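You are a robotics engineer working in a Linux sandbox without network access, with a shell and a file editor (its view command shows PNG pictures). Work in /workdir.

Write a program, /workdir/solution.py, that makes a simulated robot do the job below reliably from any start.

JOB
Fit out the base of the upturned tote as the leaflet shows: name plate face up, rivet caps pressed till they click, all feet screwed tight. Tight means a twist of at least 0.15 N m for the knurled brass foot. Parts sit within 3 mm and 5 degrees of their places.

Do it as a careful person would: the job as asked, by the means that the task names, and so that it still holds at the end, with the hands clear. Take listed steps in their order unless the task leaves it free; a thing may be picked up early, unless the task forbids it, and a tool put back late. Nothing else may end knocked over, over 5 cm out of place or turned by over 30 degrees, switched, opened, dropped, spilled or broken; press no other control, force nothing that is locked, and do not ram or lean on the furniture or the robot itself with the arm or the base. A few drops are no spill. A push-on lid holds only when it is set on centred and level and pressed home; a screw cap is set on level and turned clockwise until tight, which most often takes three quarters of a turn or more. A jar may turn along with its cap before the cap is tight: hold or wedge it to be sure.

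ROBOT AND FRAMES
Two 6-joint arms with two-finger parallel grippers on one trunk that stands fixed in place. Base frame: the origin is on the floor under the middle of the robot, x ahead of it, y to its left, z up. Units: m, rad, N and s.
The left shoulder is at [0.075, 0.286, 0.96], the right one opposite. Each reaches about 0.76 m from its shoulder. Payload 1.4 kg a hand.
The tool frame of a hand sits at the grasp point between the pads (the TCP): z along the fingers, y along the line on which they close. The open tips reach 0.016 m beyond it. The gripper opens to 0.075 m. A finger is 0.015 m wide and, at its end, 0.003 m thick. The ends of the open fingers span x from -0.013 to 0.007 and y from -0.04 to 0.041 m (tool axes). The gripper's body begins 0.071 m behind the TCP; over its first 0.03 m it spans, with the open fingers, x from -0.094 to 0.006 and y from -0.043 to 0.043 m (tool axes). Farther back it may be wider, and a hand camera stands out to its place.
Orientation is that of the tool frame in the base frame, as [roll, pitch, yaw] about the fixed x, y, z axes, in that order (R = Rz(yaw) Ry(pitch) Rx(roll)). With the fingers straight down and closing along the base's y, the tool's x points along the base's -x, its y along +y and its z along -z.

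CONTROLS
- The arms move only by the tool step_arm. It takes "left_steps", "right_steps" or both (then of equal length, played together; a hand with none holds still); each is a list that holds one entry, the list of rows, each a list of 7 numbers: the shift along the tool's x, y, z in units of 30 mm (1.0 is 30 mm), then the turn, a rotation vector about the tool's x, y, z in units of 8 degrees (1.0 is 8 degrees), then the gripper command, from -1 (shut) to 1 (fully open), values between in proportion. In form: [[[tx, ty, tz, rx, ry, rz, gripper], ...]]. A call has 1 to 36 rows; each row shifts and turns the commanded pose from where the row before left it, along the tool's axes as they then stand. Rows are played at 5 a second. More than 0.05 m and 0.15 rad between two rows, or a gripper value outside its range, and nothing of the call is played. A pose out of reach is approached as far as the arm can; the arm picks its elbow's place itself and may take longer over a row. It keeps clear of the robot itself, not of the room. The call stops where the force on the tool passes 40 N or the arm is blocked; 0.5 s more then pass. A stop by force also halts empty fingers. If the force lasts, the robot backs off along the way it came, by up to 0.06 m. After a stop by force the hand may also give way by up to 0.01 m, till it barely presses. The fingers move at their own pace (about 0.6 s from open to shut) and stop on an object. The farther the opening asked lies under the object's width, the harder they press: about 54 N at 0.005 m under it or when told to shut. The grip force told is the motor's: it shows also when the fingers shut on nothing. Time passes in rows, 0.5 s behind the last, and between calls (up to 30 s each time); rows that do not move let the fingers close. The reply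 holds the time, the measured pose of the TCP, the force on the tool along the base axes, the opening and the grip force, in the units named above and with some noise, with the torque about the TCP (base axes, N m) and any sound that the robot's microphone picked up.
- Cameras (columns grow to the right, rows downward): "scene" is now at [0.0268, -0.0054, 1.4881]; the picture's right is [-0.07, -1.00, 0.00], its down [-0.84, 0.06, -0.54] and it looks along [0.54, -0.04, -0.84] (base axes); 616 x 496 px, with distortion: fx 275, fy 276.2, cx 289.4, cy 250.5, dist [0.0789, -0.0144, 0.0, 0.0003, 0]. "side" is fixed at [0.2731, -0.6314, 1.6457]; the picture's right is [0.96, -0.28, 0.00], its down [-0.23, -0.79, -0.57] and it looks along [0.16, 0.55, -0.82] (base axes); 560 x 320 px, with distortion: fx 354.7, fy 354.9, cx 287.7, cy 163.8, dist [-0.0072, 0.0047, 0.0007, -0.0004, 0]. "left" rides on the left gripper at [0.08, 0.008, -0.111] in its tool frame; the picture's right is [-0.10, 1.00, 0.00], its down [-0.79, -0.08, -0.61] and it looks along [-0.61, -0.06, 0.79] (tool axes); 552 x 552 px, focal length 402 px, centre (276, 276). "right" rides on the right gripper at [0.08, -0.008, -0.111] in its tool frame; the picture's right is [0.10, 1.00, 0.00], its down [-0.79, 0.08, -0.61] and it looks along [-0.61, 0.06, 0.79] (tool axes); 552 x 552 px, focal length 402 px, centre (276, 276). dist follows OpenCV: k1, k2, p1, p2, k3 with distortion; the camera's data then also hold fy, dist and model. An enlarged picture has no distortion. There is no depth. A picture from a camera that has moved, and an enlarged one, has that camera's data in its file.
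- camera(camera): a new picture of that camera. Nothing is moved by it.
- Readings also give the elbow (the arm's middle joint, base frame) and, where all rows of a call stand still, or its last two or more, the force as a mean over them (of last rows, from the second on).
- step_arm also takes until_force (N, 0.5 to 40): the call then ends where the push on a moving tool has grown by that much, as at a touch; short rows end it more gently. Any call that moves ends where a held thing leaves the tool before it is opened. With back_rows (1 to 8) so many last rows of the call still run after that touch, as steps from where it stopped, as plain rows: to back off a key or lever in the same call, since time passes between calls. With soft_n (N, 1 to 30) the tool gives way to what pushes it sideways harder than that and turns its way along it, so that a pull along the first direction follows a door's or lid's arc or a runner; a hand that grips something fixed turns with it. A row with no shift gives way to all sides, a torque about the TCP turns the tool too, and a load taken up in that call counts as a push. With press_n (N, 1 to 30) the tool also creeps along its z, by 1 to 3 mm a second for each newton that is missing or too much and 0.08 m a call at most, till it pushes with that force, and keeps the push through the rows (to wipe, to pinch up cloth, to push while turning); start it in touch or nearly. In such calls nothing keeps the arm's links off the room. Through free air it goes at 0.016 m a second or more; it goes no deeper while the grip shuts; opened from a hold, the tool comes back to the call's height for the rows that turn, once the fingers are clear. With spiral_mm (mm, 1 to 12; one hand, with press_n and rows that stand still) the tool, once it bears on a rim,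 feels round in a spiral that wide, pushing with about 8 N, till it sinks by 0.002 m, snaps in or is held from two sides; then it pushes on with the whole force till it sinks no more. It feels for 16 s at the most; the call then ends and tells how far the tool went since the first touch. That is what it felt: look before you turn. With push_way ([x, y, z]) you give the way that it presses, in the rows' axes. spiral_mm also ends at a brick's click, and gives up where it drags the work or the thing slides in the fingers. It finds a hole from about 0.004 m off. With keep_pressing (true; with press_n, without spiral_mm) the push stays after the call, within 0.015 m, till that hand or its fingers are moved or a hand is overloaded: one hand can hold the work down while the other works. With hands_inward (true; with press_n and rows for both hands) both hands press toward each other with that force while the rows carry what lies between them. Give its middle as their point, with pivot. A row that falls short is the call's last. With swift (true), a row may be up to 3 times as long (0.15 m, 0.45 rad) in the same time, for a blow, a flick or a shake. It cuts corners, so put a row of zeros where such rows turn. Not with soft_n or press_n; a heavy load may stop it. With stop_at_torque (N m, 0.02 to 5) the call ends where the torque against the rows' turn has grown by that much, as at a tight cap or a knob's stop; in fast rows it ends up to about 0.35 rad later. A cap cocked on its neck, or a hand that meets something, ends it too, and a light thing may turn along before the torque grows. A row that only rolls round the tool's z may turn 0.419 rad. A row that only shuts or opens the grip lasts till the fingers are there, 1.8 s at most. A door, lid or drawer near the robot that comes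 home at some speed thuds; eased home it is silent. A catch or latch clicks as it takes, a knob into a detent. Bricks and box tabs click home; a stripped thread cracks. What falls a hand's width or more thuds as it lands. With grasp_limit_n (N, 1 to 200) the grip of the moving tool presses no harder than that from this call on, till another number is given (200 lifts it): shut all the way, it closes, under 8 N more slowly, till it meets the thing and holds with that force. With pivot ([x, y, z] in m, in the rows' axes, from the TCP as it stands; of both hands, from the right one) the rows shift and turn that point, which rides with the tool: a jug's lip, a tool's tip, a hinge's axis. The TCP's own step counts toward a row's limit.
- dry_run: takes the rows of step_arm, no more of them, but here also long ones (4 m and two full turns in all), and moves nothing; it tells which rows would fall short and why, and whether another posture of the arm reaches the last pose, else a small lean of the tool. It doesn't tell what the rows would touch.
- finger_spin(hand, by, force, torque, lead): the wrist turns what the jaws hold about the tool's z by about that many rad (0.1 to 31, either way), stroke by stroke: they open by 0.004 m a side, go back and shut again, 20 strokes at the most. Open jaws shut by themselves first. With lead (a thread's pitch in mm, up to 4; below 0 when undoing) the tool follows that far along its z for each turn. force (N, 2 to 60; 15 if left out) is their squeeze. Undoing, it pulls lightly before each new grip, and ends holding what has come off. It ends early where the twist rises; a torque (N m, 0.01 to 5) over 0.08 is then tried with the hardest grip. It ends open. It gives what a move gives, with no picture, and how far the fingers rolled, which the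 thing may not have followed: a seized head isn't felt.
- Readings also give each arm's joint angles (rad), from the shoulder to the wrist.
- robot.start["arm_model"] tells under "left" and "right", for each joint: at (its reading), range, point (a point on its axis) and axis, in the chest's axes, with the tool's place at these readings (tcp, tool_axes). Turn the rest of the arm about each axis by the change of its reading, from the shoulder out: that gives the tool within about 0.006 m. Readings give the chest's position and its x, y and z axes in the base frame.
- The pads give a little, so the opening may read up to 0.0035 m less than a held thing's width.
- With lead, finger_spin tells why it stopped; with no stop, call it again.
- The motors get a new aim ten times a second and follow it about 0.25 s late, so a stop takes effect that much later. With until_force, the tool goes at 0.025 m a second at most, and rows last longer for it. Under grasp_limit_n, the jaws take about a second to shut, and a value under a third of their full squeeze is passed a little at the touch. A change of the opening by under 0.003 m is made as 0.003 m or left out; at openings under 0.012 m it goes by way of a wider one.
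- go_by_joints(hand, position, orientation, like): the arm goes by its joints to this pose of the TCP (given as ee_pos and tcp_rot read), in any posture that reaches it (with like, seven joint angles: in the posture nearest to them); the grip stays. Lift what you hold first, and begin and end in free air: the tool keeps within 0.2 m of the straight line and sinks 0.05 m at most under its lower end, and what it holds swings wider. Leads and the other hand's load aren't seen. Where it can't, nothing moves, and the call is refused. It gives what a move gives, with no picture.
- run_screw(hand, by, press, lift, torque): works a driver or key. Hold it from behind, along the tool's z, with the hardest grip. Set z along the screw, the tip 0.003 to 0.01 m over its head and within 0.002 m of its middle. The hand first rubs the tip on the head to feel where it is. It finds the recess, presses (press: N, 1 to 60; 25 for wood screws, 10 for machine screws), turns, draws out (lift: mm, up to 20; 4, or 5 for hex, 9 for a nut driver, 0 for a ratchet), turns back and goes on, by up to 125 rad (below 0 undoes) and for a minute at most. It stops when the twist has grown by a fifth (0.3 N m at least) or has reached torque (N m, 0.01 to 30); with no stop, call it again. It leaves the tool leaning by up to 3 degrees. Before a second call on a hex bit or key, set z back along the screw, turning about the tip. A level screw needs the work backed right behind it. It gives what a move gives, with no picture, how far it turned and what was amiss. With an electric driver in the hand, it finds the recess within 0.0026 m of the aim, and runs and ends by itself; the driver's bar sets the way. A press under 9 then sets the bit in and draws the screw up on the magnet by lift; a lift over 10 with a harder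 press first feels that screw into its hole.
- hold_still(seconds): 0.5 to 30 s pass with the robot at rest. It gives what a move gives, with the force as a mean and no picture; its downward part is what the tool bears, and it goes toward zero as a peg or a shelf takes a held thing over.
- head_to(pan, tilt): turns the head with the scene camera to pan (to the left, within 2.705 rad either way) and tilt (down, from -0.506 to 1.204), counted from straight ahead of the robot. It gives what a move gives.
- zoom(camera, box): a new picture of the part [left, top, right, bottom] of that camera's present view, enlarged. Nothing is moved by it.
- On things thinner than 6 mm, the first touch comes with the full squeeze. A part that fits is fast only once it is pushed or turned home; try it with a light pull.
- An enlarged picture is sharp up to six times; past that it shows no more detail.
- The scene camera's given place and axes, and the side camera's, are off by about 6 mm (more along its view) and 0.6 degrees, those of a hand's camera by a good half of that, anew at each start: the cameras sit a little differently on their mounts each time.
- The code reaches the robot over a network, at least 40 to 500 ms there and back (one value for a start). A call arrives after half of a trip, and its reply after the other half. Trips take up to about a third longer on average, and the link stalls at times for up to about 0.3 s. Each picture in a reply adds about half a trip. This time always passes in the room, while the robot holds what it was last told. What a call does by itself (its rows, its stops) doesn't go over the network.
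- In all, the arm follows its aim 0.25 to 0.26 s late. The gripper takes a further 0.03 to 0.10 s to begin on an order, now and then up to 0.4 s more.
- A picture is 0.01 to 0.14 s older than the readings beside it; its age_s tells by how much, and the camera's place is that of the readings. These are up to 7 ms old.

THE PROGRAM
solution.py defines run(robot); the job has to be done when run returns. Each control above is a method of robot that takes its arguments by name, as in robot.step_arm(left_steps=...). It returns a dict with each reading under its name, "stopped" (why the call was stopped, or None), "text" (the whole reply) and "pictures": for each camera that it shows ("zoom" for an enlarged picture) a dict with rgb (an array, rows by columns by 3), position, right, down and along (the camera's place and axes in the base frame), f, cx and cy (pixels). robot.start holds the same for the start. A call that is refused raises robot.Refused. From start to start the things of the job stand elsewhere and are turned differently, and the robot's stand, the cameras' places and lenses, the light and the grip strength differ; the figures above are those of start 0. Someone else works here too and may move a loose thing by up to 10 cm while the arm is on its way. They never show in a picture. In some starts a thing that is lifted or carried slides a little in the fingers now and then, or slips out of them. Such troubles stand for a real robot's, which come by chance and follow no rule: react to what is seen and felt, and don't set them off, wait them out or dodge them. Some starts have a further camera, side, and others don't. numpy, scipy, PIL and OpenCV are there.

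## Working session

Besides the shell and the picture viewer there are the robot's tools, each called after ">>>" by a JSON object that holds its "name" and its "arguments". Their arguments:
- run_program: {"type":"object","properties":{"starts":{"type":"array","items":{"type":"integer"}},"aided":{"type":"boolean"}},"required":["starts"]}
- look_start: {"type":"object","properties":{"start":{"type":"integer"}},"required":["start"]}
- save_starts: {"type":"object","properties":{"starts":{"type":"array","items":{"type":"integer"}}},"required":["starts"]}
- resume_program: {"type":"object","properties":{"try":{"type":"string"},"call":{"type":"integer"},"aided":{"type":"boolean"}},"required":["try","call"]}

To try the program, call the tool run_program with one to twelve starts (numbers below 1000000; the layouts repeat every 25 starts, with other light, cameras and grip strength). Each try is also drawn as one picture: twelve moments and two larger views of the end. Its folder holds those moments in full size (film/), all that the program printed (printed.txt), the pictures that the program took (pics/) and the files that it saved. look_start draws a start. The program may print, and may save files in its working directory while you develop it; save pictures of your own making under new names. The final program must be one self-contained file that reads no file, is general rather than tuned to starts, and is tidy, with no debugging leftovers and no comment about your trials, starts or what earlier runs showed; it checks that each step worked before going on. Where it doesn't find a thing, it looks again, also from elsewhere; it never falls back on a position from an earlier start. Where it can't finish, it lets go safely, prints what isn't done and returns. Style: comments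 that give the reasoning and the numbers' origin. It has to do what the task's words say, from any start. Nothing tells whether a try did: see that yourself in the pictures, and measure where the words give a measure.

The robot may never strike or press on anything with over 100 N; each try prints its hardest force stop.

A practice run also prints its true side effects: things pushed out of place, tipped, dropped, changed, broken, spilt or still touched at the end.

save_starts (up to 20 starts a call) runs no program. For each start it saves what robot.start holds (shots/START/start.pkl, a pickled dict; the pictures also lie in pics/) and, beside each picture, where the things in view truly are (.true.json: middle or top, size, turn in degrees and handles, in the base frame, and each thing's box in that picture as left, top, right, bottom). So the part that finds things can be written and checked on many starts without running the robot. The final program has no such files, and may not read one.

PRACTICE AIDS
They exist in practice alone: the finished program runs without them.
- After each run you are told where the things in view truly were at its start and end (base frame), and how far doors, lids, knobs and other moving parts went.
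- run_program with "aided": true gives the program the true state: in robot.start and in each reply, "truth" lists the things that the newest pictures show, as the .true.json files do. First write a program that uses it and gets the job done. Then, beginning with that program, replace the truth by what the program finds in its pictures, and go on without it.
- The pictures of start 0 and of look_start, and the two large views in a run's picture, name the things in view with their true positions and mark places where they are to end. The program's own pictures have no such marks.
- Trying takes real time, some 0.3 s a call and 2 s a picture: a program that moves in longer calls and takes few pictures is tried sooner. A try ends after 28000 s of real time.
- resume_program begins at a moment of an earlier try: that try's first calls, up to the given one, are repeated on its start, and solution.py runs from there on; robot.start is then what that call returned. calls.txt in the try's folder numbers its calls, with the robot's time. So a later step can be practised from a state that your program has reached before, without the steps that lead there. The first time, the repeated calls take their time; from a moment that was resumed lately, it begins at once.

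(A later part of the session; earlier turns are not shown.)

```bash
cd /workdir && cat src/h_bench.py
```

```text
# ---------------------------------------------------------------------------------------------------------------
# What stands where, and which grips and stances there are
# ---------------------------------------------------------------------------------------------------------------
def box_round(kind, T, margin=0.002):
    """The upright box round a part."""
    level = flat(0, 0, 0, heading(T))
    corners = apply(inv(level) @ T, kind.corners)
    low, high = corners.min(0), corners.max(0)
    return box(level @ frame(p=(low + high) / 2), (high - low)[:2] / 2 + margin, low[2] - 0.01, high[2] + margin / 2)


def balls_round(kind, T):
    """Balls that cover a part."""
    reach = kind.half[0] - kind.half[1]
    centres = [(x, 0, kind.height / 2) for x in np.linspace(-reach, reach, 1 + int(reach / 0.008))]
    return np.c_[apply(T, centres), np.full(len(centres), kind.half[1] + 0.001)]


# The leaflet's steps in their order, with the seats on the tote. A foot's seat is where it sits before it is turned.
STEPS = {PLATE: [frame()], CAP: [frame(p=post + PLATE.height * UP) for post in POSTS],
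         RUNNER: [frame(p=(0, stud[1], 0)) for stud in STUDS[:2]], FOOT: [frame(p=stud + 0.0085 * UP) for stud in STUDS]}


class Bench:
    def __init__(self):
        self.board = None               # level frame, x along the board's length
        self.tote = None                # a Thing
        self.reserved = []              # boxes round the place that the tote is to be moved to
        self.loose = []                 # Things
        self.fitted = []                # (kind, pose on the tote)
        self.unfinished = False         # whether the last of these has yet to be pressed or screwed home

    def inside_board(self, p):
        """How far a point lies inside the board's edge."""
        return float((BOARD_HALF - np.abs(apply(inv(self.board), p)[:2])).min())

    def pins(self):
        return [(STUD, frame(p=p)) for p in STUDS] + [(POST, frame(p=p)) for p in POSTS]

    def landmarks(self):
        """The round things whose places on the tote are known: its bare pins, and finished caps and feet."""
        bare = [pin for pin in self.pins() if all(norm((pin[1] - at)[:2, 3]) > 0.01 for kind, at in self.fitted if kind.round)]
        return bare + [(kind, at) for kind, at in self.fitted[:len(self.fitted) - self.unfinished] if kind.round]

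    def tote_boxes(self, T, fitted):
        return ([box(T, PLINTH_HALF + 0.002, 0.7, 0.78), box(T, TOTE_HALF + (0.002, 0.004), 0.7, T[2, 3])]
                + [box_round(kind, T @ at, 0.001) for kind, at in self.pins() + fitted])

    def fixtures(self):
        return [box(self.board @ frame(p=(x, y, 0)), half, 0.7, top) for x, y, half, top in FIXTURES]

    def small_boxes(self, without=None):
        return self.fixtures() + [box_round(part.kind, part.T) for part in self.loose if part is not without]

    def boxes(self, without=None, tote=True):
        """What is in a hand's way. One part may be left out: a loose one, or a fitted one by its pose."""
        if self.tote is None:           # till the bench has been seen, nothing on it is taken to be higher than the tote
            return FENCE + [box(flat(0.5, 0, 0, 0), (1, 1), 0.5, TOTE_Z + 0.02)]
        return (FENCE + [box(flat(0.5, 0, 0, 0), (1, 1), 0.5, TABLE_Z), box(self.board, BOARD_HALF, 0.5, BOARD_Z)]
                + self.tote_boxes(self.tote.T, [entry for entry in self.fitted if entry[1] is not without]) * tote
                + self.small_boxes(without))

    def missing(self):
        """The kinds of which not all parts have been found."""
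        found = [part.kind for part in self.loose] + [kind for kind, _ in self.fitted]
        return [kind for kind, seats in STEPS.items() if found.count(kind) < len(seats)]

    def taken(self, p):
        """Whether a point lies in a part that is already known, or in a pin."""
        known = [(part.kind, part.T) for part in self.loose]
        known += [(kind, self.tote.T @ at) for kind, at in self.pins() + self.fitted]
        return any(gap(np.r_[p, 0][None], [box_round(kind, T, 0.002)]) < 0.002 for kind, T in known)

    def behind_tote(self, eyes, points):
        """For each eye and each point, whether the tote stands between them."""
        eyes, points = apply(inv(self.tote.T), eyes)[:, None], apply(inv(self.tote.T), points)
        hidden = False
        for z in (0.005, -0.03, -0.065, -0.1):
            t = (z - points[:, 2:]) / np.maximum(eyes[..., 2:] - points[:, 2:], 1e-3)
            hidden = hidden | (t > 0.0)[..., 0] & (np.abs(points + t * (eyes - points))[..., :2] < TOTE_HALF + 0.004).all(-1)
        return hidden & (points[:, 2] < -0.01)

    def postures(self, kind, T):
        """How a part seen near T may lie, as (how usual that is, orientation, height of what it lies on, doubt of tilt)."""
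        inside = self.inside_board(T[:3, 3])
        floors = [TOTE_Z] if T[2, 3] > 0.85 else [BOARD_Z] * (inside > -0.008) + [TABLE_Z] * (inside < 0.002)
        if not kind.round:
            on_slats = gap(balls_round(kind, T), self.fixtures()) < -0.004
            return [(0.0, rot_z(heading(T)), floor, 0.01) for floor in ([REST_Z] if on_slats else floors)]
        postures = [(0.15, np.eye(3), floor, 0.006) for floor in floors] + [(0.0, rot([np.pi, 0, 0]), floor, 0.006) for floor in floors]
        postures += [(0.0, rot_z(yaw) @ rot([0, rad(95), 0]), floors[0], 0.15) for yaw in YAWS[::3]]
        if -0.02 < inside < 0.006:      # with one side on the board and the other on the table, a foot leans by 33 degrees
            p = apply(inv(self.board), T[:3, 3])
            axis = np.argmin(BOARD_HALF - np.abs(p[:2]))
            postures.append((0.05, rot(np.cross(UP, self.board[:3, axis]) * np.sign(p[axis]) * rad(33)), TABLE_Z, 0.08))
        return postures

    def recognise(self, kind, view, near):
        """(evidence, Thing) for the posture that best suits a picture of a part whose middle is seen toward near."""
        eye = view.T[:3, 3]

        def onto(T, floor):             # along the line of sight
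            ray = apply(T, (0, 0, kind.height / 2)) - eye
            return shifted(T, ray * (floor - lowest(kind, T)) / ray[2])

        results = []
        for reach in (0.014, 0.006):    # the second round starts from the best of the first
            for usual, R, floor, tilt in self.postures(kind, near):
                part = Thing(kind, onto(frame(R, near[:3, 3] - R[:, 2] * kind.height / 2), floor), reach / 2, 0.003, tilt,
                             tilt if kind.round else 0.03)
                T, _, share = fit_outline(kind, view, part.T, part.covariance, reach)
                score = evidence(kind, view, T) if kind.round else 2.2 * share - 0.9
                score += usual - ((lowest(kind, T) - floor) / 0.015) ** 2
                R = T[:3, :3] if tilt > 0.05 else R if kind.round else rot_z(heading(T))
                results.append((score, Thing(kind, onto(frame(R, T[:3, 3]), floor), 0.001, 0.0005, tilt / 2, tilt / 2)))
            best = max(results, key=lambda result: result[0])
            near = best[1].T @ frame(p=(0, 0, kind.height / 2))
        return best


HOVER = 0.028                           # every grip and every placing is come down to from this much higher
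CLEAR = 0.005                           # between each open finger and the part
LEANS = rad(np.arange(-30, 46, 5))      # beyond these the finger rail or the camera would touch what the part lies on
YAWS = rad(np.arange(-180, 180, 10))


def opening(kind):
    return 2 * (kind.half[1] + CLEAR)


def lean_cost(lean):
    """Leaning costs a little, and more once the camera's view gets too flat to show distance well."""
    return 0.3 * abs(lean) + 4 * max(0.0, lean - rad(25)) ** 2 + 4 * max(0.0, -lean - rad(20)) ** 2


def lean_in_hand(H):
    """The lean that the hand must have for a part that lies at H in it to be upright."""
    return float(np.arctan2(-H[0, 2], -H[2, 2]))


def lowest(kind, T):
    return float(apply(T, kind.corners)[:, 2].min())


def round_grip(kind, T, R):
    """Where a hand turned as R grips a round part at T: with the part's straight side as far inside the pads as can be,
    while the fingertips stay 1.5 mm off the floor and would not keep the part from being stood on its underside."""
    middle = apply(T, (0, 0, kind.band / 2))
    x, deep = np.meshgrid(np.arange(-0.005, 0.0061, 0.00025), np.arange(0.0005, 0.0051, 0.00025))
    limits = [(-R[2], middle[2] - lowest(kind, T) - 0.0015)]
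    if -0.4 < T[2, 2] < 0.9:
        limits.append((-R.T @ T[:3, 2], kind.band / 2 + 0.0015))
    beyond = np.max([(side - x) * down[0] + deep * down[2] - room for down, room in limits for side in (-0.006, 0.007)], 0)
    best = np.argmax(np.minimum(0.007 - x, x + 0.006) * deep - np.maximum(beyond, 0))
    return frame(R, middle - R @ vec(x.flat[best], 0, TIP_Z - deep.flat[best]))


def squared(kind, H):
    """How a part at H comes to lie when the pads close on it: midway between them and, if round, square to them."""
    middle = frame(p=(0.0 if kind.round else inv(H)[0, 3], 0, kind.band / 2))
    M = H @ middle
    turn = rot(np.cross(H[:3, 2], unit(H[:3, 2] * (1, 0, 1)))) if kind.round else np.eye(3)
    return frame(turn @ M[:3, :3], M[:3, 3] * (1, 0, 1)) @ inv(middle)


def slab_grip(kind, R, offset, under):
    """The tool in the frame of a plate or runner: its higher fingertip reaches that far under the underside."""
    corner = vec(np.interp(-R[2, 0], (-0.25, 0.25), (-0.006, 0.007)), 0, TIP_Z)
    dip = min((R @ vec(x, 0, TIP_Z))[2] for x in (-0.006, 0.007))
    p = vec(offset, 0, 0) - R @ corner
    return frame(R, (p[0], p[1], -under - dip - kind.half[1] * abs(R[2, 1])))


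def strain(arm, P, width, boxes):
    """The cost of working at the tool pose P, come down to from above: infinite if out of reach or room, else it grows
    with a nearly straight elbow, a joint near its end, earlier setbacks there, and things close by. The fingertips may
    brush what is below."""
    q = arm.solve(P, margin=0.06)
    if q is None or gap(arm_hull(arm, q, width, caution=0.06) + (0, 0, 0.0015, 0), boxes) < 0:
        return np.inf
    over = arm.solve(shifted(P, HOVER * UP), q)
    if over is None:
        return np.inf
    to_end = np.minimum(q - arm.limits[0], arm.limits[1] - q)[[3, 4, 5]].min()
    setbacks = sum(norm(unnudge(inv(P) @ other) / np.repeat((0.08, 0.5), 3)) < 1 for other in arm.setbacks)
    return (1.5 * max(0.0, 0.95 - min(q[2], over[2])) + 2 * max(0.0, 0.25 - to_end) + 0.7 * setbacks
            + 0.4 * (gap(arm_hull(arm, q, width, caution=0.15), boxes) < 0))


def cheapest(options, cost):
    """(total cost, option) of the best of the options (own cost, option), or (inf, None)."""
    best = (np.inf, None)
    for own, option in sorted(options, key=lambda entry: entry[0]):
        if own >= best[0]:
            break
        total = own + cost(*option)
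        if total < best[0]:
            best = (total, option)
    return best


def on_floor(kind, P, floor):
    """The tool pose P, raised if need be for the open fingertips to stay 1 mm over the floor; and by how much."""
    reach = opening(kind) / 2 + 0.003
    short = max(0.0, floor + 0.001 - apply(P, [(x, y, TIP_Z) for x in (-0.006, 0.007) for y in (-reach, reach)])[:, 2].min())
    return shifted(P, short * UP), short


def seat_stance(arm, kind, H, seat, tote, boxes):
    """(cost, pose on the tote) for setting a part that lies at H in the hand onto its seat, turned as is easiest."""
    if abs(lean_in_hand(H)) > rad(48):
        return np.inf, None
    turns = YAWS if kind.round else (0.0, np.pi)
    rolls = (0.0,) if kind.round else rad([0, -5, 5])       # the holes are wide enough for a slab to go on a little askew

    def cost(S):
        P, short = on_floor(kind, tote @ S @ inv(H), tote[2, 3])
        return np.inf if short > 0.0065 else 60 * short + strain(arm, P, opening(kind), boxes)

    total, option = cheapest([(3 * abs(roll), (seat @ frame(rot_z(turn) @ rot([roll, 0, 0])),))
                              for turn in turns for roll in rolls], cost)
    return total + lean_cost(lean_in_hand(H)), option and option[0]


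def grips(kind, T):
    """(cost, grip) of the ways to take a part that lies at T. A grip gives the tool's pose for the part's pose."""
    if kind.round:
        for yaw, lean in itertools.product(YAWS, LEANS):
            R = attitude(yaw, lean)
            askew = abs(R[:, 1] @ T[:3, 2])         # the pads want the part's axis square to their closing line
            if askew < (0.3 if abs(T[2, 2]) > 0.7 else 0.15):
                yield lean_cost(lean) + 4 * askew, functools.partial(round_grip, kind, R=R)
        return
    under = 0.001 if abs(lowest(kind, T) - REST_Z) < 0.003 else -0.0007
    # A runner is best taken somewhat toward the camera's end, which brings that end and its hole into the picture.
    offsets = {0.035: 0.0, 0.065: 0.4, 0.0: 0.6, -0.035: 0.9, -0.065: 1.2} if kind is RUNNER else {0.0: 0.0}
    for back, lean, tilt in itertools.product((0, np.pi), LEANS, rad([0, -5, 5, -10, 10] if under > 0 else [0])):
        for offset, cost in offsets.items():
            G = slab_grip(kind, attitude(back, lean, tilt), -offset * np.cos(back), under)
            yield cost + lean_cost(lean) + 4 * abs(tilt), lambda T, G=G: T @ G


def stroke(arm, foot, boxes):
    """(cost, lean, first yaw, last yaw) of the best clockwise stroke on a foot; the longer and more upright the better."""
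    azimuth = np.arctan2(*(foot[:3, 3] - arm.base)[1::-1])
    yaws = azimuth + YAWS[::-1]
    best = (np.inf, None, None, None)
    for lean in sorted(LEANS[3:-1], key=abs):
        if lean_cost(lean) + 1 > best[0]:
            break
        G = inv(foot) @ round_grip(FOOT, foot, attitude(0, lean))
        costs = np.array([strain(arm, foot @ frame(rot_z(yaw)) @ G, opening(FOOT), boxes) for yaw in yaws])
        for first, steps in itertools.product(range(len(yaws)), range(3, 16)):
            if first + steps < len(yaws):
                cost = lean_cost(lean) + np.sqrt(15 / steps) + costs[first:first + steps + 1].max()
                best = min(best, (cost, lean, yaws[first], yaws[first + steps]), key=lambda entry: entry[0])
    return best


class Plan:
    """The best way to get a part to a seat: straight there, or first to a free spot on the mat. That serves to pass it to
    the other arm, to take it anew at a better lean, and to turn it over, since the hand can lean through 75 degrees
    between taking and setting down: from upside down onto its side, and from its side onto its underside."""
    DETOUR = 1.5                        # the cost of setting a part down and taking it again

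    def __init__(self, boxes, bench, part, seat):
        self.boxes, self.bench, self.part, self.kind, self.seat = boxes, bench, part, part.kind, seat
        self.known = {}

    def recall(self, work, arm, H):
        key = work.__name__, arm, round(lean_in_hand(H) / rad(2.5)) if self.kind.round else H.round(3).tobytes()
            self.known[key] = work(arm, H)
        return self.known[key][0]

    def seating(self, arm, H):
        return seat_stance(arm, self.kind, H, self.seat, self.bench.tote.T, self.boxes[arm])

    def taking(self, T, onward):
        """(cost, (arm, grip)) of the best way to take the part at T and go on with it."""
        def cost(arm, grip):
            P = grip(T)
            own = strain(arm, P, opening(self.kind), self.boxes[arm])
            return own + self.recall(onward, arm, squared(self.kind, inv(P) @ T)) if np.isfinite(own) else own

        near = [arm for arm in self.boxes if norm((T[:3, 3] - arm.base)[:2]) < 0.67 + self.kind.half[0]]
        return cheapest([(own, (arm, grip)) for own, grip in grips(self.kind, T) for arm in near], cost)

    def spots(self):
        """(cost from there on, pose) of some roomy places on the mat, in easy reach of the arm nearest to the seat."""
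        bench, kind = self.bench, self.kind
        things = bench.tote_boxes(bench.tote.T, []) + bench.reserved + bench.small_boxes(self.part)
        goal = (bench.tote.T @ self.seat)[:3, 3]
        bases = sorted((arm.base for arm in self.boxes), key=lambda base: norm(base - goal))
        places = []
        for x, y, yaw in itertools.product(np.arange(-0.33, 0.34, 0.03), np.arange(-0.12, 0.13, 0.03),
                                           [0.0] if kind.round else rad([0, 30, -30])):
            T = bench.board @ flat(x, y, 0, yaw)
            balls = balls_round(kind, T)
            room = min(gap(balls, things), 0.03 + min(bench.inside_board(p) for p in balls[:, :3]) - kind.half[1])
            seating, fetching = (norm((T[:3, 3] - base)[:2]) for base in (bases[0], min(bases, key=lambda b: norm(b - self.part.T[:3, 3]))))
            if room > 0.035 or not kind.round and room > 0.012:
                places.append((3 * abs(seating - 0.36) + 3 * abs(fetching - 0.36) + 10 * max(0.0, 0.08 - room), T))
        chosen = []
        for own, T in sorted(places, key=lambda place: place[0]):
            if len(chosen) < 6 and all(norm(unnudge(inv(T) @ other) * (1, 1, 1, 0, 0, 0.1)) > 0.05 for _, other in chosen):
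                chosen.append((own / 3 + self.taking(T, self.seating)[0], T))
        return chosen

    def resting(self, arm, H):
        """(cost, the part's pose) for setting it down."""
        kind, options = self.kind, []

        def cost(S, again):
            P, short = on_floor(kind, S @ inv(H), BOARD_Z)
            if short > 0.006:
                return np.inf
            total = 100 * short + strain(arm, P, opening(kind), self.boxes[arm])
            if again is not None and np.isfinite(total):
                total += min(2.0, strain(arm, round_grip(kind, S, again), opening(kind), self.boxes[arm]))
            return total

        for onward, spot in self.spots:
            if not kind.round:
                options += [(onward, (spot @ flat(0, 0, 0, turn), None)) for turn in (0, np.pi)]
                continue
            for lean in LEANS:
                tilt = wrap(lean - lean_in_hand(H))
                quarters = int(abs(tilt) > rad(45)) + int(abs(tilt) > rad(125))     # the steady posture that it tips into
                own = onward + 0.2 * lean_cost(lean) + 2 * abs(abs(tilt) - quarters * np.pi / 2) + 1.5 * self.DETOUR * quarters
                for yaw in YAWS[::2]:
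                    S = frame(attitude(yaw, lean) @ H[:3, :3], spot[:3, 3])
                    again = attitude(yaw, LEANS[0 if tilt > 0 else -1]) if quarters else None
                    options.append((own, (shifted(S, (BOARD_Z - lowest(kind, S)) * UP), again)))
        total, option = cheapest(options, cost)
        return self.DETOUR + total, option and option[0]

    def going_on(self, arm, H):
        """(cost, (whether to the seat, pose on the tote or on the mat)) for a part that lies at H in the hand."""
        cost, S = self.seating(arm, H)
        detour = self.resting(arm, H) if cost > self.DETOUR + 1 else (np.inf, None)
        return (cost, (True, S)) if cost <= detour[0] else (detour[0], (False, detour[1]))
```

```bash
cd /workdir && cat src/i_hands.py src/i_survey.py
```

```text
# ---------------------------------------------------------------------------------------------------------------
# Moving and looking with one arm at a time
# ---------------------------------------------------------------------------------------------------------------
# Drawn back beside the trunk, out of the other arm's way and out of the scene camera's view of the bench.
PARKED = {"left": vec(0.6, -0.25, 1.93, 1.46, 1.57, 0.6), "right": vec(-0.6, -0.25, 1.93, 1.46, 1.57, -0.6)}
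FINGERTIPS = [vec(0, 0, TIP_Z)]
STILL = np.eye(4)


class Hands(Rig):
    def __init__(self, robot):
        super().__init__(robot)
        self.bench = Bench()
        self.working = self.arms["left"]
        self.aim = None                 # the arm and tool pose last reached for
        self.held = None                # the part in the working hand, with its pose in the tool's frame when gripped
        self.H = None                   # its pose there when last seen
        self.last_eye = None            # the arm and camera pose from which the tote was last seen

    def obstacles(self, arm, without=None, tote=True):
        other = next(a for a in self.arms.values() if a is not arm)
        balls = arm_hull(other, PARKED[other.hand], JAW_OPEN)[:-4]
        low, high = (balls[:, :3] - balls[:, 3:]).min(0), (balls[:, :3] + balls[:, 3:]).max(0)
        return self.bench.boxes(without, tote) + [box(frame(p=(low + high) / 2), (high - low) / 2, low[2], high[2])]

    def move(self, arm, path, **options):
        """Takes the tool through true poses, the first of which is where it is. Returns why it stopped, or None."""
        self.ease_off(arm)
        q, poses = arm.q, []
        for T in path:
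            q = arm.solve(T, q, margin=-0.12)
            if q is None:
                raise Trouble("a pose is out of reach")
            poses.append(arm.chain(q)[0])
        return self.play(arm, poses, **options)

    def go(self, arm, path, **options):
        stopped = self.move(arm, path, **options)
        if stopped:
            raise Trouble(f"a move was stopped: {stopped}")

    def rise(self, arm, height=HOVER):
        self.go(arm, line(arm.tool, shifted(arm.tool, height * UP), 0.01))

    def travel(self, arm, q):
        for other in self.arms.values():
            if other is not arm and q is not PARKED[arm.hand]:
                self.park(other)
        self.working = arm
        load = [balls_round(self.held.kind, self.H)] if self.held else []
        path = plan_route(arm, q, self.obstacles(arm), arm.width, load)
        if path is None:
            raise Trouble("there is no free way")
        stopped = self.play(arm, [arm.chain(q)[0] for q in path])
        if stopped:
            raise Trouble(f"the way was cut short: {stopped}")

    def park(self, arm):
        if np.abs(arm.q - PARKED[arm.hand]).max() > 0.2:
            self.travel(arm, PARKED[arm.hand])

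    def reach_for(self, arm, P):
        self.aim = arm, P
        q = arm.solve(P, margin=0.02)
        if q is None:
            raise Trouble("a pose is out of reach")
        self.travel(arm, q)
        self.settle(arm, P, 0.002)

    def settle(self, arm, P, tolerance=0.0006, points=FINGERTIPS):
        """Adds what is missing to the command until the points (tool's frame) lie as they do at P. Friction makes the
        joints overshoot in turn, so after the first round the orientation is left alone unless it matters."""
        for i in range(6):
            now = arm.tool
            miss = apply(P, points) - apply(now, points)
            askew = norm(rotvec(now[:3, :3].T @ P[:3, :3]))
            if np.linalg.norm(miss, axis=1).max() < tolerance and askew < 0.02:
                return
            whole = i == 0 or askew > 0.015 or np.ptp(miss, axis=0).max() > tolerance
            self.go(arm, line(now, P if whole else shifted(now, miss.mean(0)), 0.01))

    def jaws(self, arm, width, **options):
        self.play(arm, [STILL] * 3, [width] * 2, **options)

    def bear(self, arm, steps, point=(0, 0, 0), pull=(0, 0, 0), **options):
        """Plays steps (tool pose, downward force at a point of the tool). The soft joints would turn a plain push
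        downward into a slide sideways, so each joint is told just what it will give under that force."""
        path = [arm.chain(arm.q if arm.command is None else arm.command)[0]]
        for P, force in steps:
            q = arm.solve(P, arm.q, margin=-0.12)
            if q is None:
                raise Trouble("a pose is out of reach")
            arm.command = q + arm.give(q, apply(P, point), pull - force * UP)
            path += line(path[-1], arm.chain(arm.command)[0], 0.015, 0.1)[1:]
        stopped = self.play(arm, path, **options)
        if stopped:
            arm.command = None          # a stop sets the command back to where the arm is
        return stopped

    def ease_off(self, arm):
        if arm.command is not None:
            self.bear(arm, [(arm.tool, 0.0)])
            arm.command = None

    def look_at(self, arm, kind, T, margin):
        """A picture from the hand, enlarged round a part if that is small and wholly in view."""
        camera = arm.tool @ arm.camera_in_tool
        X = apply(inv(camera) @ T, (0, 0, kind.height / 2))
        focal, size = arm.lens
        uv, half = X[:2] / X[2] * focal + size / 2, max(size / 12, (kind.half[0] + margin) * focal / X[2])
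        if not kind.round or np.abs(uv - size / 2).max() > size / 2 or half > size / 3:
            return self.look(arm.hand)
        uv = np.clip(uv, half, size - half)
        return self.look(arm.hand, [*(uv - half), *(uv + half)])

    @staticmethod
    def gripping(arm, kind):
        return -0.0045 < arm.width - 2 * kind.half[1] < 0.004

    def see_held(self, arm, view=None):
        """Measures how the part lies in the hand. Each picture is weighed against how it was gripped, not against the
        pictures before, which all err alike. If it is not there, it has slid or swung round the pads."""
        part, kind = self.held, self.held.kind
        if not self.gripping(arm, kind):
            raise Trouble(f"the {kind.name} is not in the hand")
        view = view if view and not kind.round else self.look_at(arm, kind, arm.tool @ self.H, 0.010)
        tool = view.T @ inv(arm.camera_in_tool)
        T, covariance, share = fit_outline(kind, view, tool @ part.T, part.covariance, 0.002)
        if share < 0.8:
            loose = Thing(kind, part.T, 0.003, 0.003, 0.05, 0.05)
            pads = frame(p=(0, 0, TIP_Z - 0.002))
            fits = [fit_outline(kind, view, tool @ pads @ frame(rot([0, swing, 0])) @ inv(pads) @ self.H, loose.covariance, 0.006)
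                    for swing in (0, 0.1, -0.1, 0.2, -0.2, 0.35, -0.35)]
            best = max(fits, key=lambda fit: fit[2])
            if best[2] > share + 0.1:
                T, covariance, share = best
                part.T, part.covariance = inv(tool) @ T, covariance
                part.loosen(0.0005, 0.0005, 0.02, 0.02)
        if share < 0.5:
            raise Trouble(f"the {kind.name} cannot be made out in the hand")
        self.H = inv(tool) @ T
        self.note("held", round(share, 2), self.H[:3, 3], round(np.degrees(lean_in_hand(self.H)), 1))

    def see_tote(self, arm):
        """Measures the tote as the arm finds it from where it stands now: by its seam, then by each pin or fitted part.
        What was seen from close by before still counts; what is left of the arm's error grows with the way since."""
        view, tote = self.look(arm.hand), self.bench.tote
        way = 1.0 if not self.last_eye or self.last_eye[0] is not arm else norm(view.T[:3, 3] - self.last_eye[1][:3, 3])
        self.last_eye = arm, view.T
        if way > 0.05:
            tote = self.bench.tote = Thing(None, flat(*tote.T[:2, 3], TOTE_Z, heading(tote.T)), 0.002, 0.0008, 0.004, 0.012)
        else:
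            tote.loosen(0.0004 + 0.015 * way, 0.0003 + 0.01 * way, 0.002, 0.002)
        bare = view.hidden.copy()
        if self.held:
            corners = view.project(apply(arm.tool @ self.H, self.held.kind.corners))
            cv2.fillConvexPoly(view.hidden, cv2.convexHull(corners.round().astype(np.int32)), 1)
        seam = SEAM.fit(view, inv(view.T) @ tote.T)
        if seam:
            into_camera = adjoint(seam[0])
            information = into_camera.T @ seam[1] @ into_camera
            tote.covariance = np.linalg.inv(np.linalg.inv(tote.covariance) + information)
            tote.T = tote.T @ nudge(tote.covariance @ information @ unnudge(inv(tote.T) @ view.T @ seam[0]))
        marks = sorted(self.bench.landmarks(), key=lambda mark: norm((tote.T @ mark[1])[:3, 3] - view.T[:3, 3]))
        found = sum(tote.refine(view, 0.002 + 0.002 * (not seam and way > 0.05), 0.75, mark) for mark in marks)
        view.hidden = bare
        self.note('tote', seam and seam[2], int(found), np.sqrt(np.diag(tote.covariance)))
        if not seam and not found and way > 0.05:
            raise Trouble("the tote is not where it was")
        return view


# ---------------------------------------------------------------------------------------------------------------
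# Finding the bench, and calibrating on it
# ---------------------------------------------------------------------------------------------------------------
def corners_of(T, half):
    return apply(T, [(x * half[0], y * half[1], 0) for x in (-1, 1) for y in (-1, 1)])


class Survey(Hands):
    def enlarge(self, whole, points):
        """An enlarged picture from the scene camera round some points. Whole is its plain picture."""
        uv, size = whole.project(points), vec(*whole.light.shape[::-1])
        return self.look("scene", [*np.clip(uv.min(0), 0, size - 20), *np.clip(uv.max(0), 20, size)])

    def learn_cast(self, camera, view):
        """The mat's colour, against what it is without a cast."""
        grid = np.stack(np.meshgrid(np.arange(-0.33, 0.33, 0.01), np.arange(-0.12, 0.12, 0.01), [0.0]), -1)[:, :, 0]
        uv = view.project(apply(self.calibration.place(0), grid))
        blue, yellow, hidden = (view.sample(image.astype(np.float32), uv) for image in (view.blue, view.yellow, view.hidden))
        shown = hidden == 0
        if camera not in self.casts and shown.sum() > 100:
            mat = shown & (blue > np.percentile(blue[shown], 85) - 0.12)
            self.casts[camera] = np.median(blue[mat]) - 0.25, np.median(yellow[mat]) - 0.04
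            view.balance(self.casts[camera])

    def take_places(self):
        self.bench.board, self.bench.tote = self.calibration.place(0), Thing(None, self.calibration.place(1))

    def overview(self, pan=-0.1, tilt=1.0):
        for arm in self.arms.values():
            self.park(arm)
        self.call("head_to", pan=pan, tilt=tilt)
        return self.look("scene")

    @staticmethod
    def leather_patch(whole):
        """Roughly where the tote is. The patch takes in its upper band, and so is centred 11 mm under the face."""
        leather = np.clip((-whole.blue - 0.55) / 0.25, 0, 1)
        return shifted(next(patches(whole, leather, TOTE_Z - 0.011, TOTE_HALF + 0.003, 0.003))[1], 0.011 * UP)

    def find_bench(self):
        """Finds the mat and the tote with the scene camera: first as patches of colour, then by their edges."""
        calibration = self.calibration
        for pan, tilt in ((-0.1, 1.0), (0.1, 1.1), (-0.25, 0.9)):
            whole = self.overview(pan, tilt)
            _, mat = next(patches(whole, np.clip((whole.blue + 0.4) / 0.5, 0, 1), BOARD_Z, MAT_HALF, 0.004))
            calibration.places[0] = mat[0, 3], mat[1, 3], heading(mat)
            self.learn_cast("scene", whole)
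            tote = self.leather_patch(whole)
            calibration.places[1] = tote[0, 3], tote[1, 3], heading(tote)
            calibration.views = []
            calibration.measure(self.enlarge(whole, corners_of(mat, MAT_HALF + 0.03)), 0.02, 0)
            calibration.measure(self.enlarge(whole, corners_of(tote, TOTE_HALF + 0.03)), 0, 0.012)
            self.note("bench", [(fit[0], fit[3]) for view in calibration.views for fit in view.fits], calibration.places.copy())
            if all(view.fits and view.fits[0][3] >= 3 for view in calibration.views):
                calibration.update()
                return self.take_places()
        raise Trouble("the board or the tote cannot be found")

    def find_tote(self, whole):
        """Looks whether the tote is still in its place, and if not, where it is now."""
        before = self.bench.tote.T
        for T in (before, self.leather_patch(whole)):
            view = self.enlarge(whole, corners_of(T, TOTE_HALF + 0.03))
            seam = SEAM.fit(view, inv(view.T) @ T, 0.012)
            if seam and seam[2] >= 3:
                T = view.T @ seam[0]
                middle = view.on_level(view.project(T[:3, 3]), TOTE_Z)
                self.bench.tote = Thing(None, flat(*middle, heading(before) + wrap(heading(T) - heading(before), np.pi)))
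                self.last_eye = None
                return

    def stances(self):
        """(arm, joint angles, camera's pose) drawn from all over the arms' reach, to choose views from."""
        draw, stances = np.random.default_rng(0).uniform, []
        for arm in list(self.arms.values()) * 2500:
            radius, inward, z, yaw, lean = draw((0.16, -0.5, 0.80, -2.2, -0.45), (0.62, 1.1, 1.06, 2.2, 0.8))
            azimuth = -np.sign(arm.base[1]) * inward
            P = frame(attitude(azimuth + yaw, lean), (*(arm.base[:2] + radius * rot_z(azimuth)[:2, 0]), z))
            q = arm.solve(P, margin=0.12)
            if q is not None:
                stances.append((arm, q, P @ arm.camera_in_tool))
        return stances

    def in_sight(self, cameras, points):
        """For each pose of a hand's camera and each point: whether it shows, from no flatter than 30 degrees. The open
        fingers and their rail hide what lies under 0.17 of the focal length above the picture's middle, but for a gap."""
        rays = points - cameras[:, None, :3, 3]
        x, y, z = np.moveaxis(rays @ cameras[:, :3, :3], -1, 0)
        free = (np.abs(x) < 0.62 * z) & (y > -0.62 * z) & (y < np.where(np.abs(x) < 0.17 * z, 0.3, -0.17) * z)
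        steep = -rays[..., 2] > 0.5 * np.linalg.norm(rays, axis=-1)
        return free & steep & ~self.bench.behind_tote(cameras[:, :3, 3], points)

    def go_to_view(self, merits):
        """Takes the best stance that is clear of everything, and returns its arm and its place in the list."""
        for i in np.argsort(-merits)[:300]:
            arm, q, _ = self.stances[i]
            if np.isfinite(merits[i]) and gap(arm_hull(arm, q, JAW_OPEN), self.obstacles(arm)) > 0.025:
                if plan_route(arm, q, self.obstacles(arm), JAW_OPEN) is not None:
                    self.travel(arm, q)
                    self.jaws(arm, JAW_OPEN)
                    return arm, i
        return None, None

    def viewpoints(self, arm):
        """Stances well clear of everything, each with what its views of the mat and the seam would tell of the arm."""
        boxes, options = self.obstacles(arm), []
        for _, q, camera in [stance for stance in self.stances if stance[0] is arm][:900]:
            if q[2] < 0.7 or gap(arm_hull(arm, q, JAW_OPEN), boxes) < 0.05:
                continue
            eye, J, told = camera[:3, 3], Calibration.sensitivity(stance_at(arm, q), camera), []
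            for i, target in enumerate(Calibration.TARGETS):
                points = apply(self.calibration.place(i), target.points[:, 1:])
                X = apply(inv(camera), points)
                marks = np.c_[target.points[:, 0], X[:, :2] / X[:, 2:]][self.in_sight(camera[None], points)[0]]
                told.append(J.T @ target.information(marks, inv(camera) @ self.calibration.place(i), arm.lens[0]) @ J)
            rays = apply(camera @ inv(arm.camera_in_tool), [TIP_CORNER + (0, y, 0) for y in (-0.05, 0.05)]) - eye
            ground, face = (eye + rays * (z - eye[2]) / np.minimum(rays[:, 2:], -1e-3) for z in (TABLE_Z, TOTE_Z))
            on_leather = (np.abs(apply(inv(self.bench.tote.T), face)[:, :2]) < TOTE_HALF - 0.01).all(1)
            on_wood = [self.bench.inside_board(p) < -0.02 and 0.25 < p[0] < 0.7 and -0.6 < p[1] < 0.4 for p in ground]
            if (on_leather | on_wood & ~self.bench.behind_tote(eye[None], ground)[0]).all():
                told[1] += np.diag([0] * 10 + [1e7] * 3 + [0] * 3)      # the fingertips will show, to 0.3 mm
            options.append((q, told[0], told[0] + told[1]))
        return options

    def calibrate(self, arm):
        """Looks from eight stances or more, each time from the one that tells most. The first three go by the mat alone,
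        since the tote has a second seam 2 cm under the first, which an arm that is 5 degrees off would mistake for it."""
        calibration, options = self.calibration, self.viewpoints(arm)
        columns = calibration.COLUMNS[arm.hand]
        self.jaws(arm, JAW_OPEN)
        for k in range(14):
            doubt = calibration.covariance[columns, columns]
            gains = [np.linalg.slogdet(np.eye(16) + doubt @ option[1 if k < 3 else 2])[1] for option in options]
            try:
                self.travel(arm, options.pop(int(np.argmax(gains)))[0])
            except Trouble:
                continue
            self.call("hold_still", seconds=0.5)
            view = self.look(arm.hand)
            self.learn_cast(arm.hand, view)
            rays = fingertips(view, inv(arm.camera_in_tool), arm.width)
            if rays is not None:
                calibration.tips.append((arm, arm.width, rays))
            calibration.measure(view, *((0.025, 0) if k < 3 else (0.02, 0.01)))
            calibration.update()
            self.note("view", k, [(fit[0], fit[3]) for fit in view.fits], rays is not None, round(max(gains), 1))
            if k >= 7 and any(tip[0] is arm for tip in calibration.tips):
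                break
        for reach in (0.008, 0.004):
            for view in calibration.views:
                calibration.measure(view, reach * 1.5, reach)
            calibration.update()
        self.take_places()

    def clues(self, view):
        """(contrast, kind, pose) of the patches in a picture that have the colour and size of a missing part."""
        bench, clues = self.bench, []
        for kind in bench.missing():
            image = cv2.morphologyEx(kind.likeness(view.blue, view.yellow).astype(np.float32), cv2.MORPH_OPEN, np.ones((3, 3)))
            for floor in (BOARD_Z if kind.round else REST_Z, TOTE_Z):
                found = patches(view, image, floor + kind.height / 2, kind.half * (0.7 if kind.round else 0.95),
                                0.0015 if kind.round else 0.003)
                for contrast, T in itertools.islice(itertools.takewhile(lambda patch: patch[0] > 0.2, found), 30):
                    x, y, _ = apply(inv(bench.board), T[:3, 3])
                    over_tote = (np.abs(apply(inv(bench.tote.T), T[:3, 3])[:2]) < TOTE_HALF).all()
                    if (over_tote if floor == TOTE_Z else abs(x) < 0.5 and -0.215 < y < 0.24
                            and not bench.behind_tote(view.T[None, :3, 3], T[None, :3, 3]).any()):
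                        clues.append((contrast, kind, T))
        return clues

    def merits(self, kind, T):
        """How well each stance shows a part at T: wholly, from close by and at a slant. And the directions of sight."""
        cameras = np.array([camera for _, _, camera in self.stances])
        rays = T[:3, 3] - cameras[:, :3, 3]
        distance = np.linalg.norm(rays, axis=1)
        merits = (-5 * np.abs(distance - 0.15 - kind.half[0] / 2) - np.abs(rays[:, 2] / distance + 0.75)
                  - [0.1 * np.abs(q - arm.q).max() for arm, q, _ in self.stances])
        merits[~self.in_sight(cameras, corners_of(T, kind.half + 0.008)).all(1)] = -np.inf
        return merits, rays / distance[:, None]

    def inspect(self, kind, T):
        """Looks closely at a place where a part's middle may lie, from a second side if in doubt."""
        merits, sights = self.merits(kind, shifted(T, -kind.height / 2 * UP))
        best = (-1.0, None)
        for _ in range(2):
            arm, i = self.go_to_view(merits)
            if arm is None:
                break
            result = self.bench.recognise(kind, self.look_at(arm, kind, shifted(T, -kind.height / 2 * UP), 0.018), T)
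            self.note("inspect", kind.name, arm.hand, round(result[0], 2), result[1].T[:3, 3], round(np.degrees(result[1].tilt)))
            best = max(best, result, key=lambda result: result[0])
            if not 0.25 < best[0] < 0.85:
                break
            merits += np.minimum(np.linalg.norm(sights - sights[i], axis=1), 0.6)
        if best[0] > 0.6 and not self.bench.taken(best[1].middle):
            self.bench.loose.append(best[1])

    def search(self):
        """Looks for the missing parts: with the scene camera, then with the hands where the tote has hidden the most.
        The longer a part stays missing, the fainter the clues that are followed up."""
        bench, cameras = self.bench, np.array([camera for _, _, camera in self.stances])
        whole = self.overview()
        self.find_tote(whole)
        view = self.enlarge(whole, corners_of(bench.board, BOARD_HALF + 0.08))
        grid = apply(bench.board, list(itertools.product(np.arange(-0.46, 0.47, 0.02), np.arange(-0.2, 0.23, 0.02), [0.003])))
        unseen = np.array([1.0 if bench.inside_board(p) > -0.04 else 0.2 for p in grid])
        unseen *= np.where(bench.behind_tote(view.T[None, :3, 3], grid)[0], 1, 0.03)
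        clues, tried, shown = [], [], None
        for least in (0.42, 0.42, 0.42, 0.36, 0.36, 0.3, 0.3, 0.25, 0.25, 0.2):
            clues += self.clues(view)
            for contrast, kind, T in sorted(clues, key=lambda clue: -clue[0]):
                fresh = all(other is not kind or norm(T[:2, 3] - p) > 0.012 or contrast > was + 0.15 for was, other, p in tried)
                if contrast > least and kind in bench.missing() and fresh and not bench.taken(T[:3, 3]):
                    tried.append((contrast, kind, T[:2, 3]))
                    self.inspect(kind, T)
            if not bench.missing():
                return
            if shown is None:
                shown = np.vstack([self.in_sight(some, grid) & (np.linalg.norm(grid - some[:, None, :3, 3], axis=-1) < 0.42)
                                   for some in np.array_split(cameras, 20)])
            arm, i = self.go_to_view(shown @ unseen)
            if arm is None:
                return
            self.note("search", arm.hand, round(shown[i] @ unseen, 1), round(shown.any(0) @ unseen, 1))
            unseen *= np.where(shown[i], 0.1, 1)
            view = self.look(arm.hand)
```

```bash
cd /workdir && cat src/j_work.py
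```

```text
# ---------------------------------------------------------------------------------------------------------------
# The handwork
# ---------------------------------------------------------------------------------------------------------------
HOLD_N = 40
TWIST_N = 32                            # the pads slip on a foot's rim at about 0.011 m times this: over twice what is asked
TIGHT_NM = 0.2                          # a third more than is asked, on top of the joints' friction


def pin_tips(kind):
    return (POST if kind in (PLATE, CAP) else STUD).height


class Work(Survey):
    def spot(self, arm, part):
        """Looks at a loose part from the hand that hovers over it. If it is not there, it is forgotten."""
        kind = part.kind
        score, seen = self.bench.recognise(kind, self.look_at(arm, kind, part.T, 0.018), part.T @ frame(p=kind.height / 2 * UP))
        self.note("spot", kind.name, round(score, 2), seen.middle - part.middle, round(np.degrees(seen.tilt)))
        if score < 0.5:
            self.bench.loose.remove(part)
            raise Trouble(f"the {kind.name} is not where it was")
        part.T, part.covariance = seen.T, seen.covariance

    def pick(self, arm, part, grip):
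        """Takes a part, unless it turns out to lie so that the grip has to be chosen anew."""
        kind, axis = part.kind, part.T[:3, 2]
        self.jaws(arm, opening(kind))
        self.reach_for(arm, shifted(grip(part.T), HOVER * UP))
        self.spot(arm, part)
        if norm(part.T[:3, 2] - axis) > 0.15 or np.isinf(strain(arm, grip(part.T), opening(kind) - 0.003, self.obstacles(arm, part))):
            return
        for height in (HOVER / 2, 0.0):
            self.settle(arm, shifted(grip(part.T), height * UP), 0.001)
            part.loosen(0.0003, 0.0003)
            part.refine(self.look_at(arm, kind, part.T, 0.008), 0.002)
        self.settle(arm, grip(part.T), 0.0008)
        self.jaws(arm, 0.0, grasp_limit_n=HOLD_N)
        self.bench.loose.remove(part)
        self.H = squared(kind, inv(arm.tool) @ part.T)
        part.loosen(0.0004, 0.0003, 0.015, 0.0 if kind.round else 0.015)
        self.held, part.T = part, self.H
        self.rise(arm)
        self.see_held(arm)

    def release(self, arm):
        self.ease_off(arm)
        part, self.held = self.held, None
        part.T = arm.tool @ self.H
        self.jaws(arm, opening(part.kind))
        return part

    def put_down(self, arm, S):
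        """Sets the held part down at S on the mat, and looks how it has come to lie."""
        kind = self.held.kind
        self.reach_for(arm, shifted(S @ inv(self.H), HOVER * UP))
        P, _ = on_floor(kind, shifted(S @ inv(self.H), -0.0005 * UP), BOARD_Z)
        self.settle(arm, shifted(P, 0.003 * UP), 0.001)
        self.bear(arm, [(P, 0), (P, 1)], self.H[:3, 3])
        part = self.release(arm)
        self.bench.loose.append(part)
        self.rise(arm)
        self.spot(arm, part)

    def holes(self, arm, S):
        """Where the held part's holes are on the tote: sideways from their places at S, and over the leather."""
        holes = self.held.kind.holes or [np.zeros(3)]
        return apply(inv(self.bench.tote.T) @ arm.tool @ self.H, holes) - apply(S, holes) * (1, 1, 0)

    def pose_for(self, S, aims, height):
        """The tool's pose that puts the held part's holes at aims from their places at S, at that height."""
        turn = 0.0 if len(aims) == 1 else (aims[0] - aims[1]) @ S[:2, 1] / (2 * self.held.kind.holes[0][0])
        return self.bench.tote.T @ frame(rot_z(turn) @ S[:3, :3], (*(S[:2, 3] + aims.mean(0)), height)) @ inv(self.H)

    def set_on(self, arm, S):
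        """Lets the held part down on its pins toward S, its pose on the tote.

        Friction scatters the hand by 0.7 mm, and the camera may misjudge the part by 2 mm along its line of sight, while
        a pin's tip finds a hole from 1.4 mm. So the part is dabbed down lightly, each time at the likeliest place left.
        """
        kind = self.held.kind
        tips = pin_tips(kind)
        points = apply(self.H, kind.holes or [np.zeros(3)])
        self.reach_for(arm, shifted(self.bench.tote.T @ S @ inv(self.H), HOVER * UP))
        view = self.see_tote(arm)
        self.see_held(arm, view)
        sight = self.bench.tote.T[:3, :2].T @ unit(apply(arm.tool, self.H[:3, 3]) - view.T[:3, 3])
        draw = np.random.default_rng(0).normal
        places = draw(size=(500, 1, 1)) * 0.0022 * sight + draw(size=(500, 1, 2)) * 0.0005
        places = places + draw(size=(500, len(points), 1)) * (0.0003 + 0.006 * np.abs(points[:, :1])) * S[:2, 1]

        def finds(misses):
            return 0.9 / (1 + (np.linalg.norm(misses, axis=-1) / 0.0014) ** 4)

        chance, overlap = np.ones(len(places)), finds(places[:, None] - places).prod(2)
        for _ in range(12):
            aims = places[np.argmax(overlap @ chance)]
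            for _ in range(2):
                self.settle(arm, self.pose_for(S, aims, tips + 0.0035), 0.0008, points)
                self.see_held(arm, self.see_tote(arm))
                if np.linalg.norm(self.holes(arm, S)[:, :2] - aims, axis=1).max() < 0.0013:
                    break
            self.note("aim", aims, "over", self.holes(arm, S))
            touch = self.pose_for(S, aims, tips - 0.0005)
            self.bear(arm, [(shifted(touch, 0.002 * UP), 0), (touch, 0), (touch, 2.5), (touch, 5), (touch, 5)], self.H[:3, 3])
            self.see_held(arm, self.see_tote(arm))
            holes = self.holes(arm, S)
            self.note("dab", holes)
            caught = holes[:, 2] < tips - 0.0022
            if caught.all():
                return self.sink(arm, S)
            found = finds(holes[:, :2] - places)
            chance *= np.where(caught, found, 1 - found).prod(1)
            self.rise(arm, tips + 0.005 - holes[:, 2].min())
        raise Trouble(f"the {kind.name} does not go on")

    def sink(self, arm, S):
        """Bears lightly on the part, which is on its pins, till it sinks no more."""
        for _ in range(4):
            holes = self.holes(arm, S)
            P = self.pose_for(S, holes[:, :2], max(holes[:, 2].mean() - 0.002, S[2, 3]))
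            self.bear(arm, [(P, 4)] * 2, self.H[:3, 3])
            self.note("sink", self.holes(arm, S))
            if holes[:, 2].mean() - self.holes(arm, S)[:, 2].mean() < 0.0005:
                return

    def see_seated(self, arm, kind, at):
        """The pose on the tote of a part that should be on its pins near the pose at, or None if it is not. The pins
        fix its place, so that the slanting view tells its height."""
        view = self.see_tote(arm)
        part = Thing(kind, self.bench.tote.T @ at, 0.0005, 0.003, 0.03, 0.0 if kind.round else 0.005)
        found = part.refine(view, 0.004) or kind.round and part.refine(self.look_at(arm, kind, part.T, 0.008), 0.004)
        seen = inv(self.bench.tote.T) @ part.T
        self.note("seated", kind.name, found, seen[:3, 3], round(np.degrees(np.arccos(min(1, seen[2, 2]))), 1))
        on_pins = apply(seen, kind.holes or [np.zeros(3)])[:, 2].max() < pin_tips(kind) - 0.002
        return seen if found and on_pins and norm((seen - at)[:2, 3]) < 0.0025 else None

    def stance(self, pose, width, lean=0.0):
        """The arm and attitude that serve best for the tool's pose(attitude), leaning about as much as is asked."""
        boxes = {arm: self.obstacles(arm) for arm in self.arms.values()}
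        _, best = cheapest([(lean_cost(other - lean) + 0.3 * (arm is not self.working), (arm, attitude(yaw, other)))
                            for yaw in YAWS for other in LEANS for arm in boxes],
                           lambda arm, R: strain(arm, pose(R), width, boxes[arm]))
        if best is None:
            raise Trouble("a place on the tote is out of reach")
        return best

    def press(self, at):
        """Bears with the shut fingertips on the cap at a pose on the tote, harder and harder till it is heard to snap.
        It takes up to 25 N, and the robot stops by itself at 40 N."""
        def pose(R):
            return shifted(slab_grip(CAP, R, 0.0, -CAP.height), (self.bench.tote.T @ at)[:3, 3])

        arm, R = self.stance(lambda R: shifted(pose(R), 0.001 * UP), 0.0)
        self.jaws(arm, opening(CAP))
        self.reach_for(arm, shifted(pose(R), HOVER * UP))
        self.see_tote(arm)
        self.jaws(arm, 0.0)
        P = pose(R)
        self.settle(arm, shifted(P, 0.004 * UP))
        point = apply(inv(P) @ self.bench.tote.T @ at, CAP.height * UP)
        self.bear(arm, [(shifted(P, 0.002 * UP), 0), (P, 0), (P, 3)], point)
        for force in (12, 19, 26, 33):
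            stopped = self.bear(arm, [(P, force - 3), (P, force), (P, force)], point)
            self.note("press", force, arm.force[2], (inv(P) @ arm.tool)[:3, 3], self.snapped, stopped)
            if stopped or self.snapped:
                break
        self.rise(arm)
        self.jaws(arm, opening(CAP))

    def swing(self, at, goal):
        """Lifts one end of the tote just off the board by the stud at a pose on it, and carries that stud to the point
        goal. The tote is too heavy to slide or to lift whole; an end takes about 15 N. The force is built up from what
        is missing to a point that runs a little ahead, at about the arm's own stiffness, so that nothing jumps."""
        def pose(R):
            return round_grip(STUD, self.bench.tote.T @ at, R)

        arm, R = self.stance(pose, opening(STUD), rad(20))      # leaning leaves the wrist room to give
        self.jaws(arm, opening(STUD))
        self.reach_for(arm, shifted(pose(R), HOVER * UP))
        way = goal - (self.bench.tote.T @ at)[:3, 3]
        self.see_tote(arm)
        self.settle(arm, pose(R), 0.001)
        self.jaws(arm, 0.0, grasp_limit_n=50)
        if not self.gripping(arm, STUD):
            raise Trouble("the stud is not in the hand")
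        start, point, pull = arm.tool, FINGERTIPS[0], 8 * UP
        for _ in range(35):
            gone = apply(arm.tool, point) - apply(start, point)
            left = (way - gone) * (1, 1, 0)
            self.note("swing", gone, pull / 1000, arm.force / 1000)
            if norm(left) < 0.003 or norm(pull[:2]) > 13 or pull[2] > 23:
                break
            step = left * min(1.0, 0.004 / norm(left)) * (gone[2] > 0.002 or pull[2] > 15)
            lag = step if norm(pull[:2]) == 0 else ahead - gone * (1, 1, 0)
            ahead = gone * (1, 1, 0) + step
            pull = pull + 250 * lag + 300 * (0.005 - gone[2]) * UP
            if self.bear(arm, [(shifted(start, ahead + 0.003 * UP), 0)], point, pull):
                break
        for share in (0.6, 0.3, 0.0):
            self.bear(arm, [(shifted(start, gone * (1, 1, 0)), 0)], point, share * pull[2] * UP)
        self.ease_off(arm)
        self.jaws(arm, opening(STUD))
        self.rise(arm)

    def screw(self, at):
        """Turns the foot that sits at a pose on the tote clockwise, stroke by stroke, till it is down and tight."""
        bench = self.bench
        level = frame(p=(bench.tote.T @ at)[:3, 3])
        boxes = {arm: self.obstacles(arm, at) for arm in self.arms.values()}
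        cost, lean, first, last, arm = min(((*stroke(arm, level, boxes[arm]), arm) for arm in boxes), key=lambda way: way[0])
        if np.isinf(cost):
            raise Trouble("the foot is out of reach")
        self.note("stroke", arm.hand, round(cost, 2), *np.degrees([lean, first, last]).round())
        yaws = np.linspace(first, last, round((first - last) / rad(10)) + 1)

        def poses(at):
            return [round_grip(FOOT, frame(p=(bench.tote.T @ at)[:3, 3]), attitude(yaw, lean)) for yaw in yaws]

        self.jaws(arm, opening(FOOT))
        self.reach_for(arm, shifted(poses(at)[0], HOVER * UP))
        seat, turned, stops = at, 0.0, 0
        while turned < 8 * 2 * np.pi:   # the thread takes a little over four turns
            at = self.see_seated(arm, FOOT, frame(p=(*seat[:2, 3], at[2, 3])))
            if at is None:
                raise Trouble("the foot is not on its stud")
            if at[2, 3] < RUNNER.height + 0.0015 and (stops >= 2 or turned > 6.5 * 2 * np.pi):
                return self.rise(arm)
            path = poses(at)
            self.settle(arm, path[0], 0.0008)
            self.jaws(arm, 0.0, grasp_limit_n=TWIST_N)
            point, before = apply(inv(path[0]) @ bench.tote.T, at[:3, 3]), arm.tool
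            self.bear(arm, [(path[0], 4)], point)
            stopped = self.bear(arm, [(P, 4) for P in path[1:]], point, stop_at_torque=TIGHT_NM)
            turn = -rotvec(arm.tool[:3, :3] @ before[:3, :3].T)[2]
            self.note("turn", round(turned / 2 / np.pi, 2), round(np.degrees(turn)), stopped, arm.torque, arm.force / 1000, arm.width, arm.squeeze)
            turned += max(turn, 0.3)
            stops = stops + 1 if stopped and (stops == 0 or turn < 0.6) else 0
            self.ease_off(arm)
            self.jaws(arm, opening(FOOT))
            self.go(arm, [arm.tool] + path[:max(1, round(turn / rad(10)))][::-1])
        raise Trouble("the foot does not come tight")

    def note(self, *words):
        pass
```

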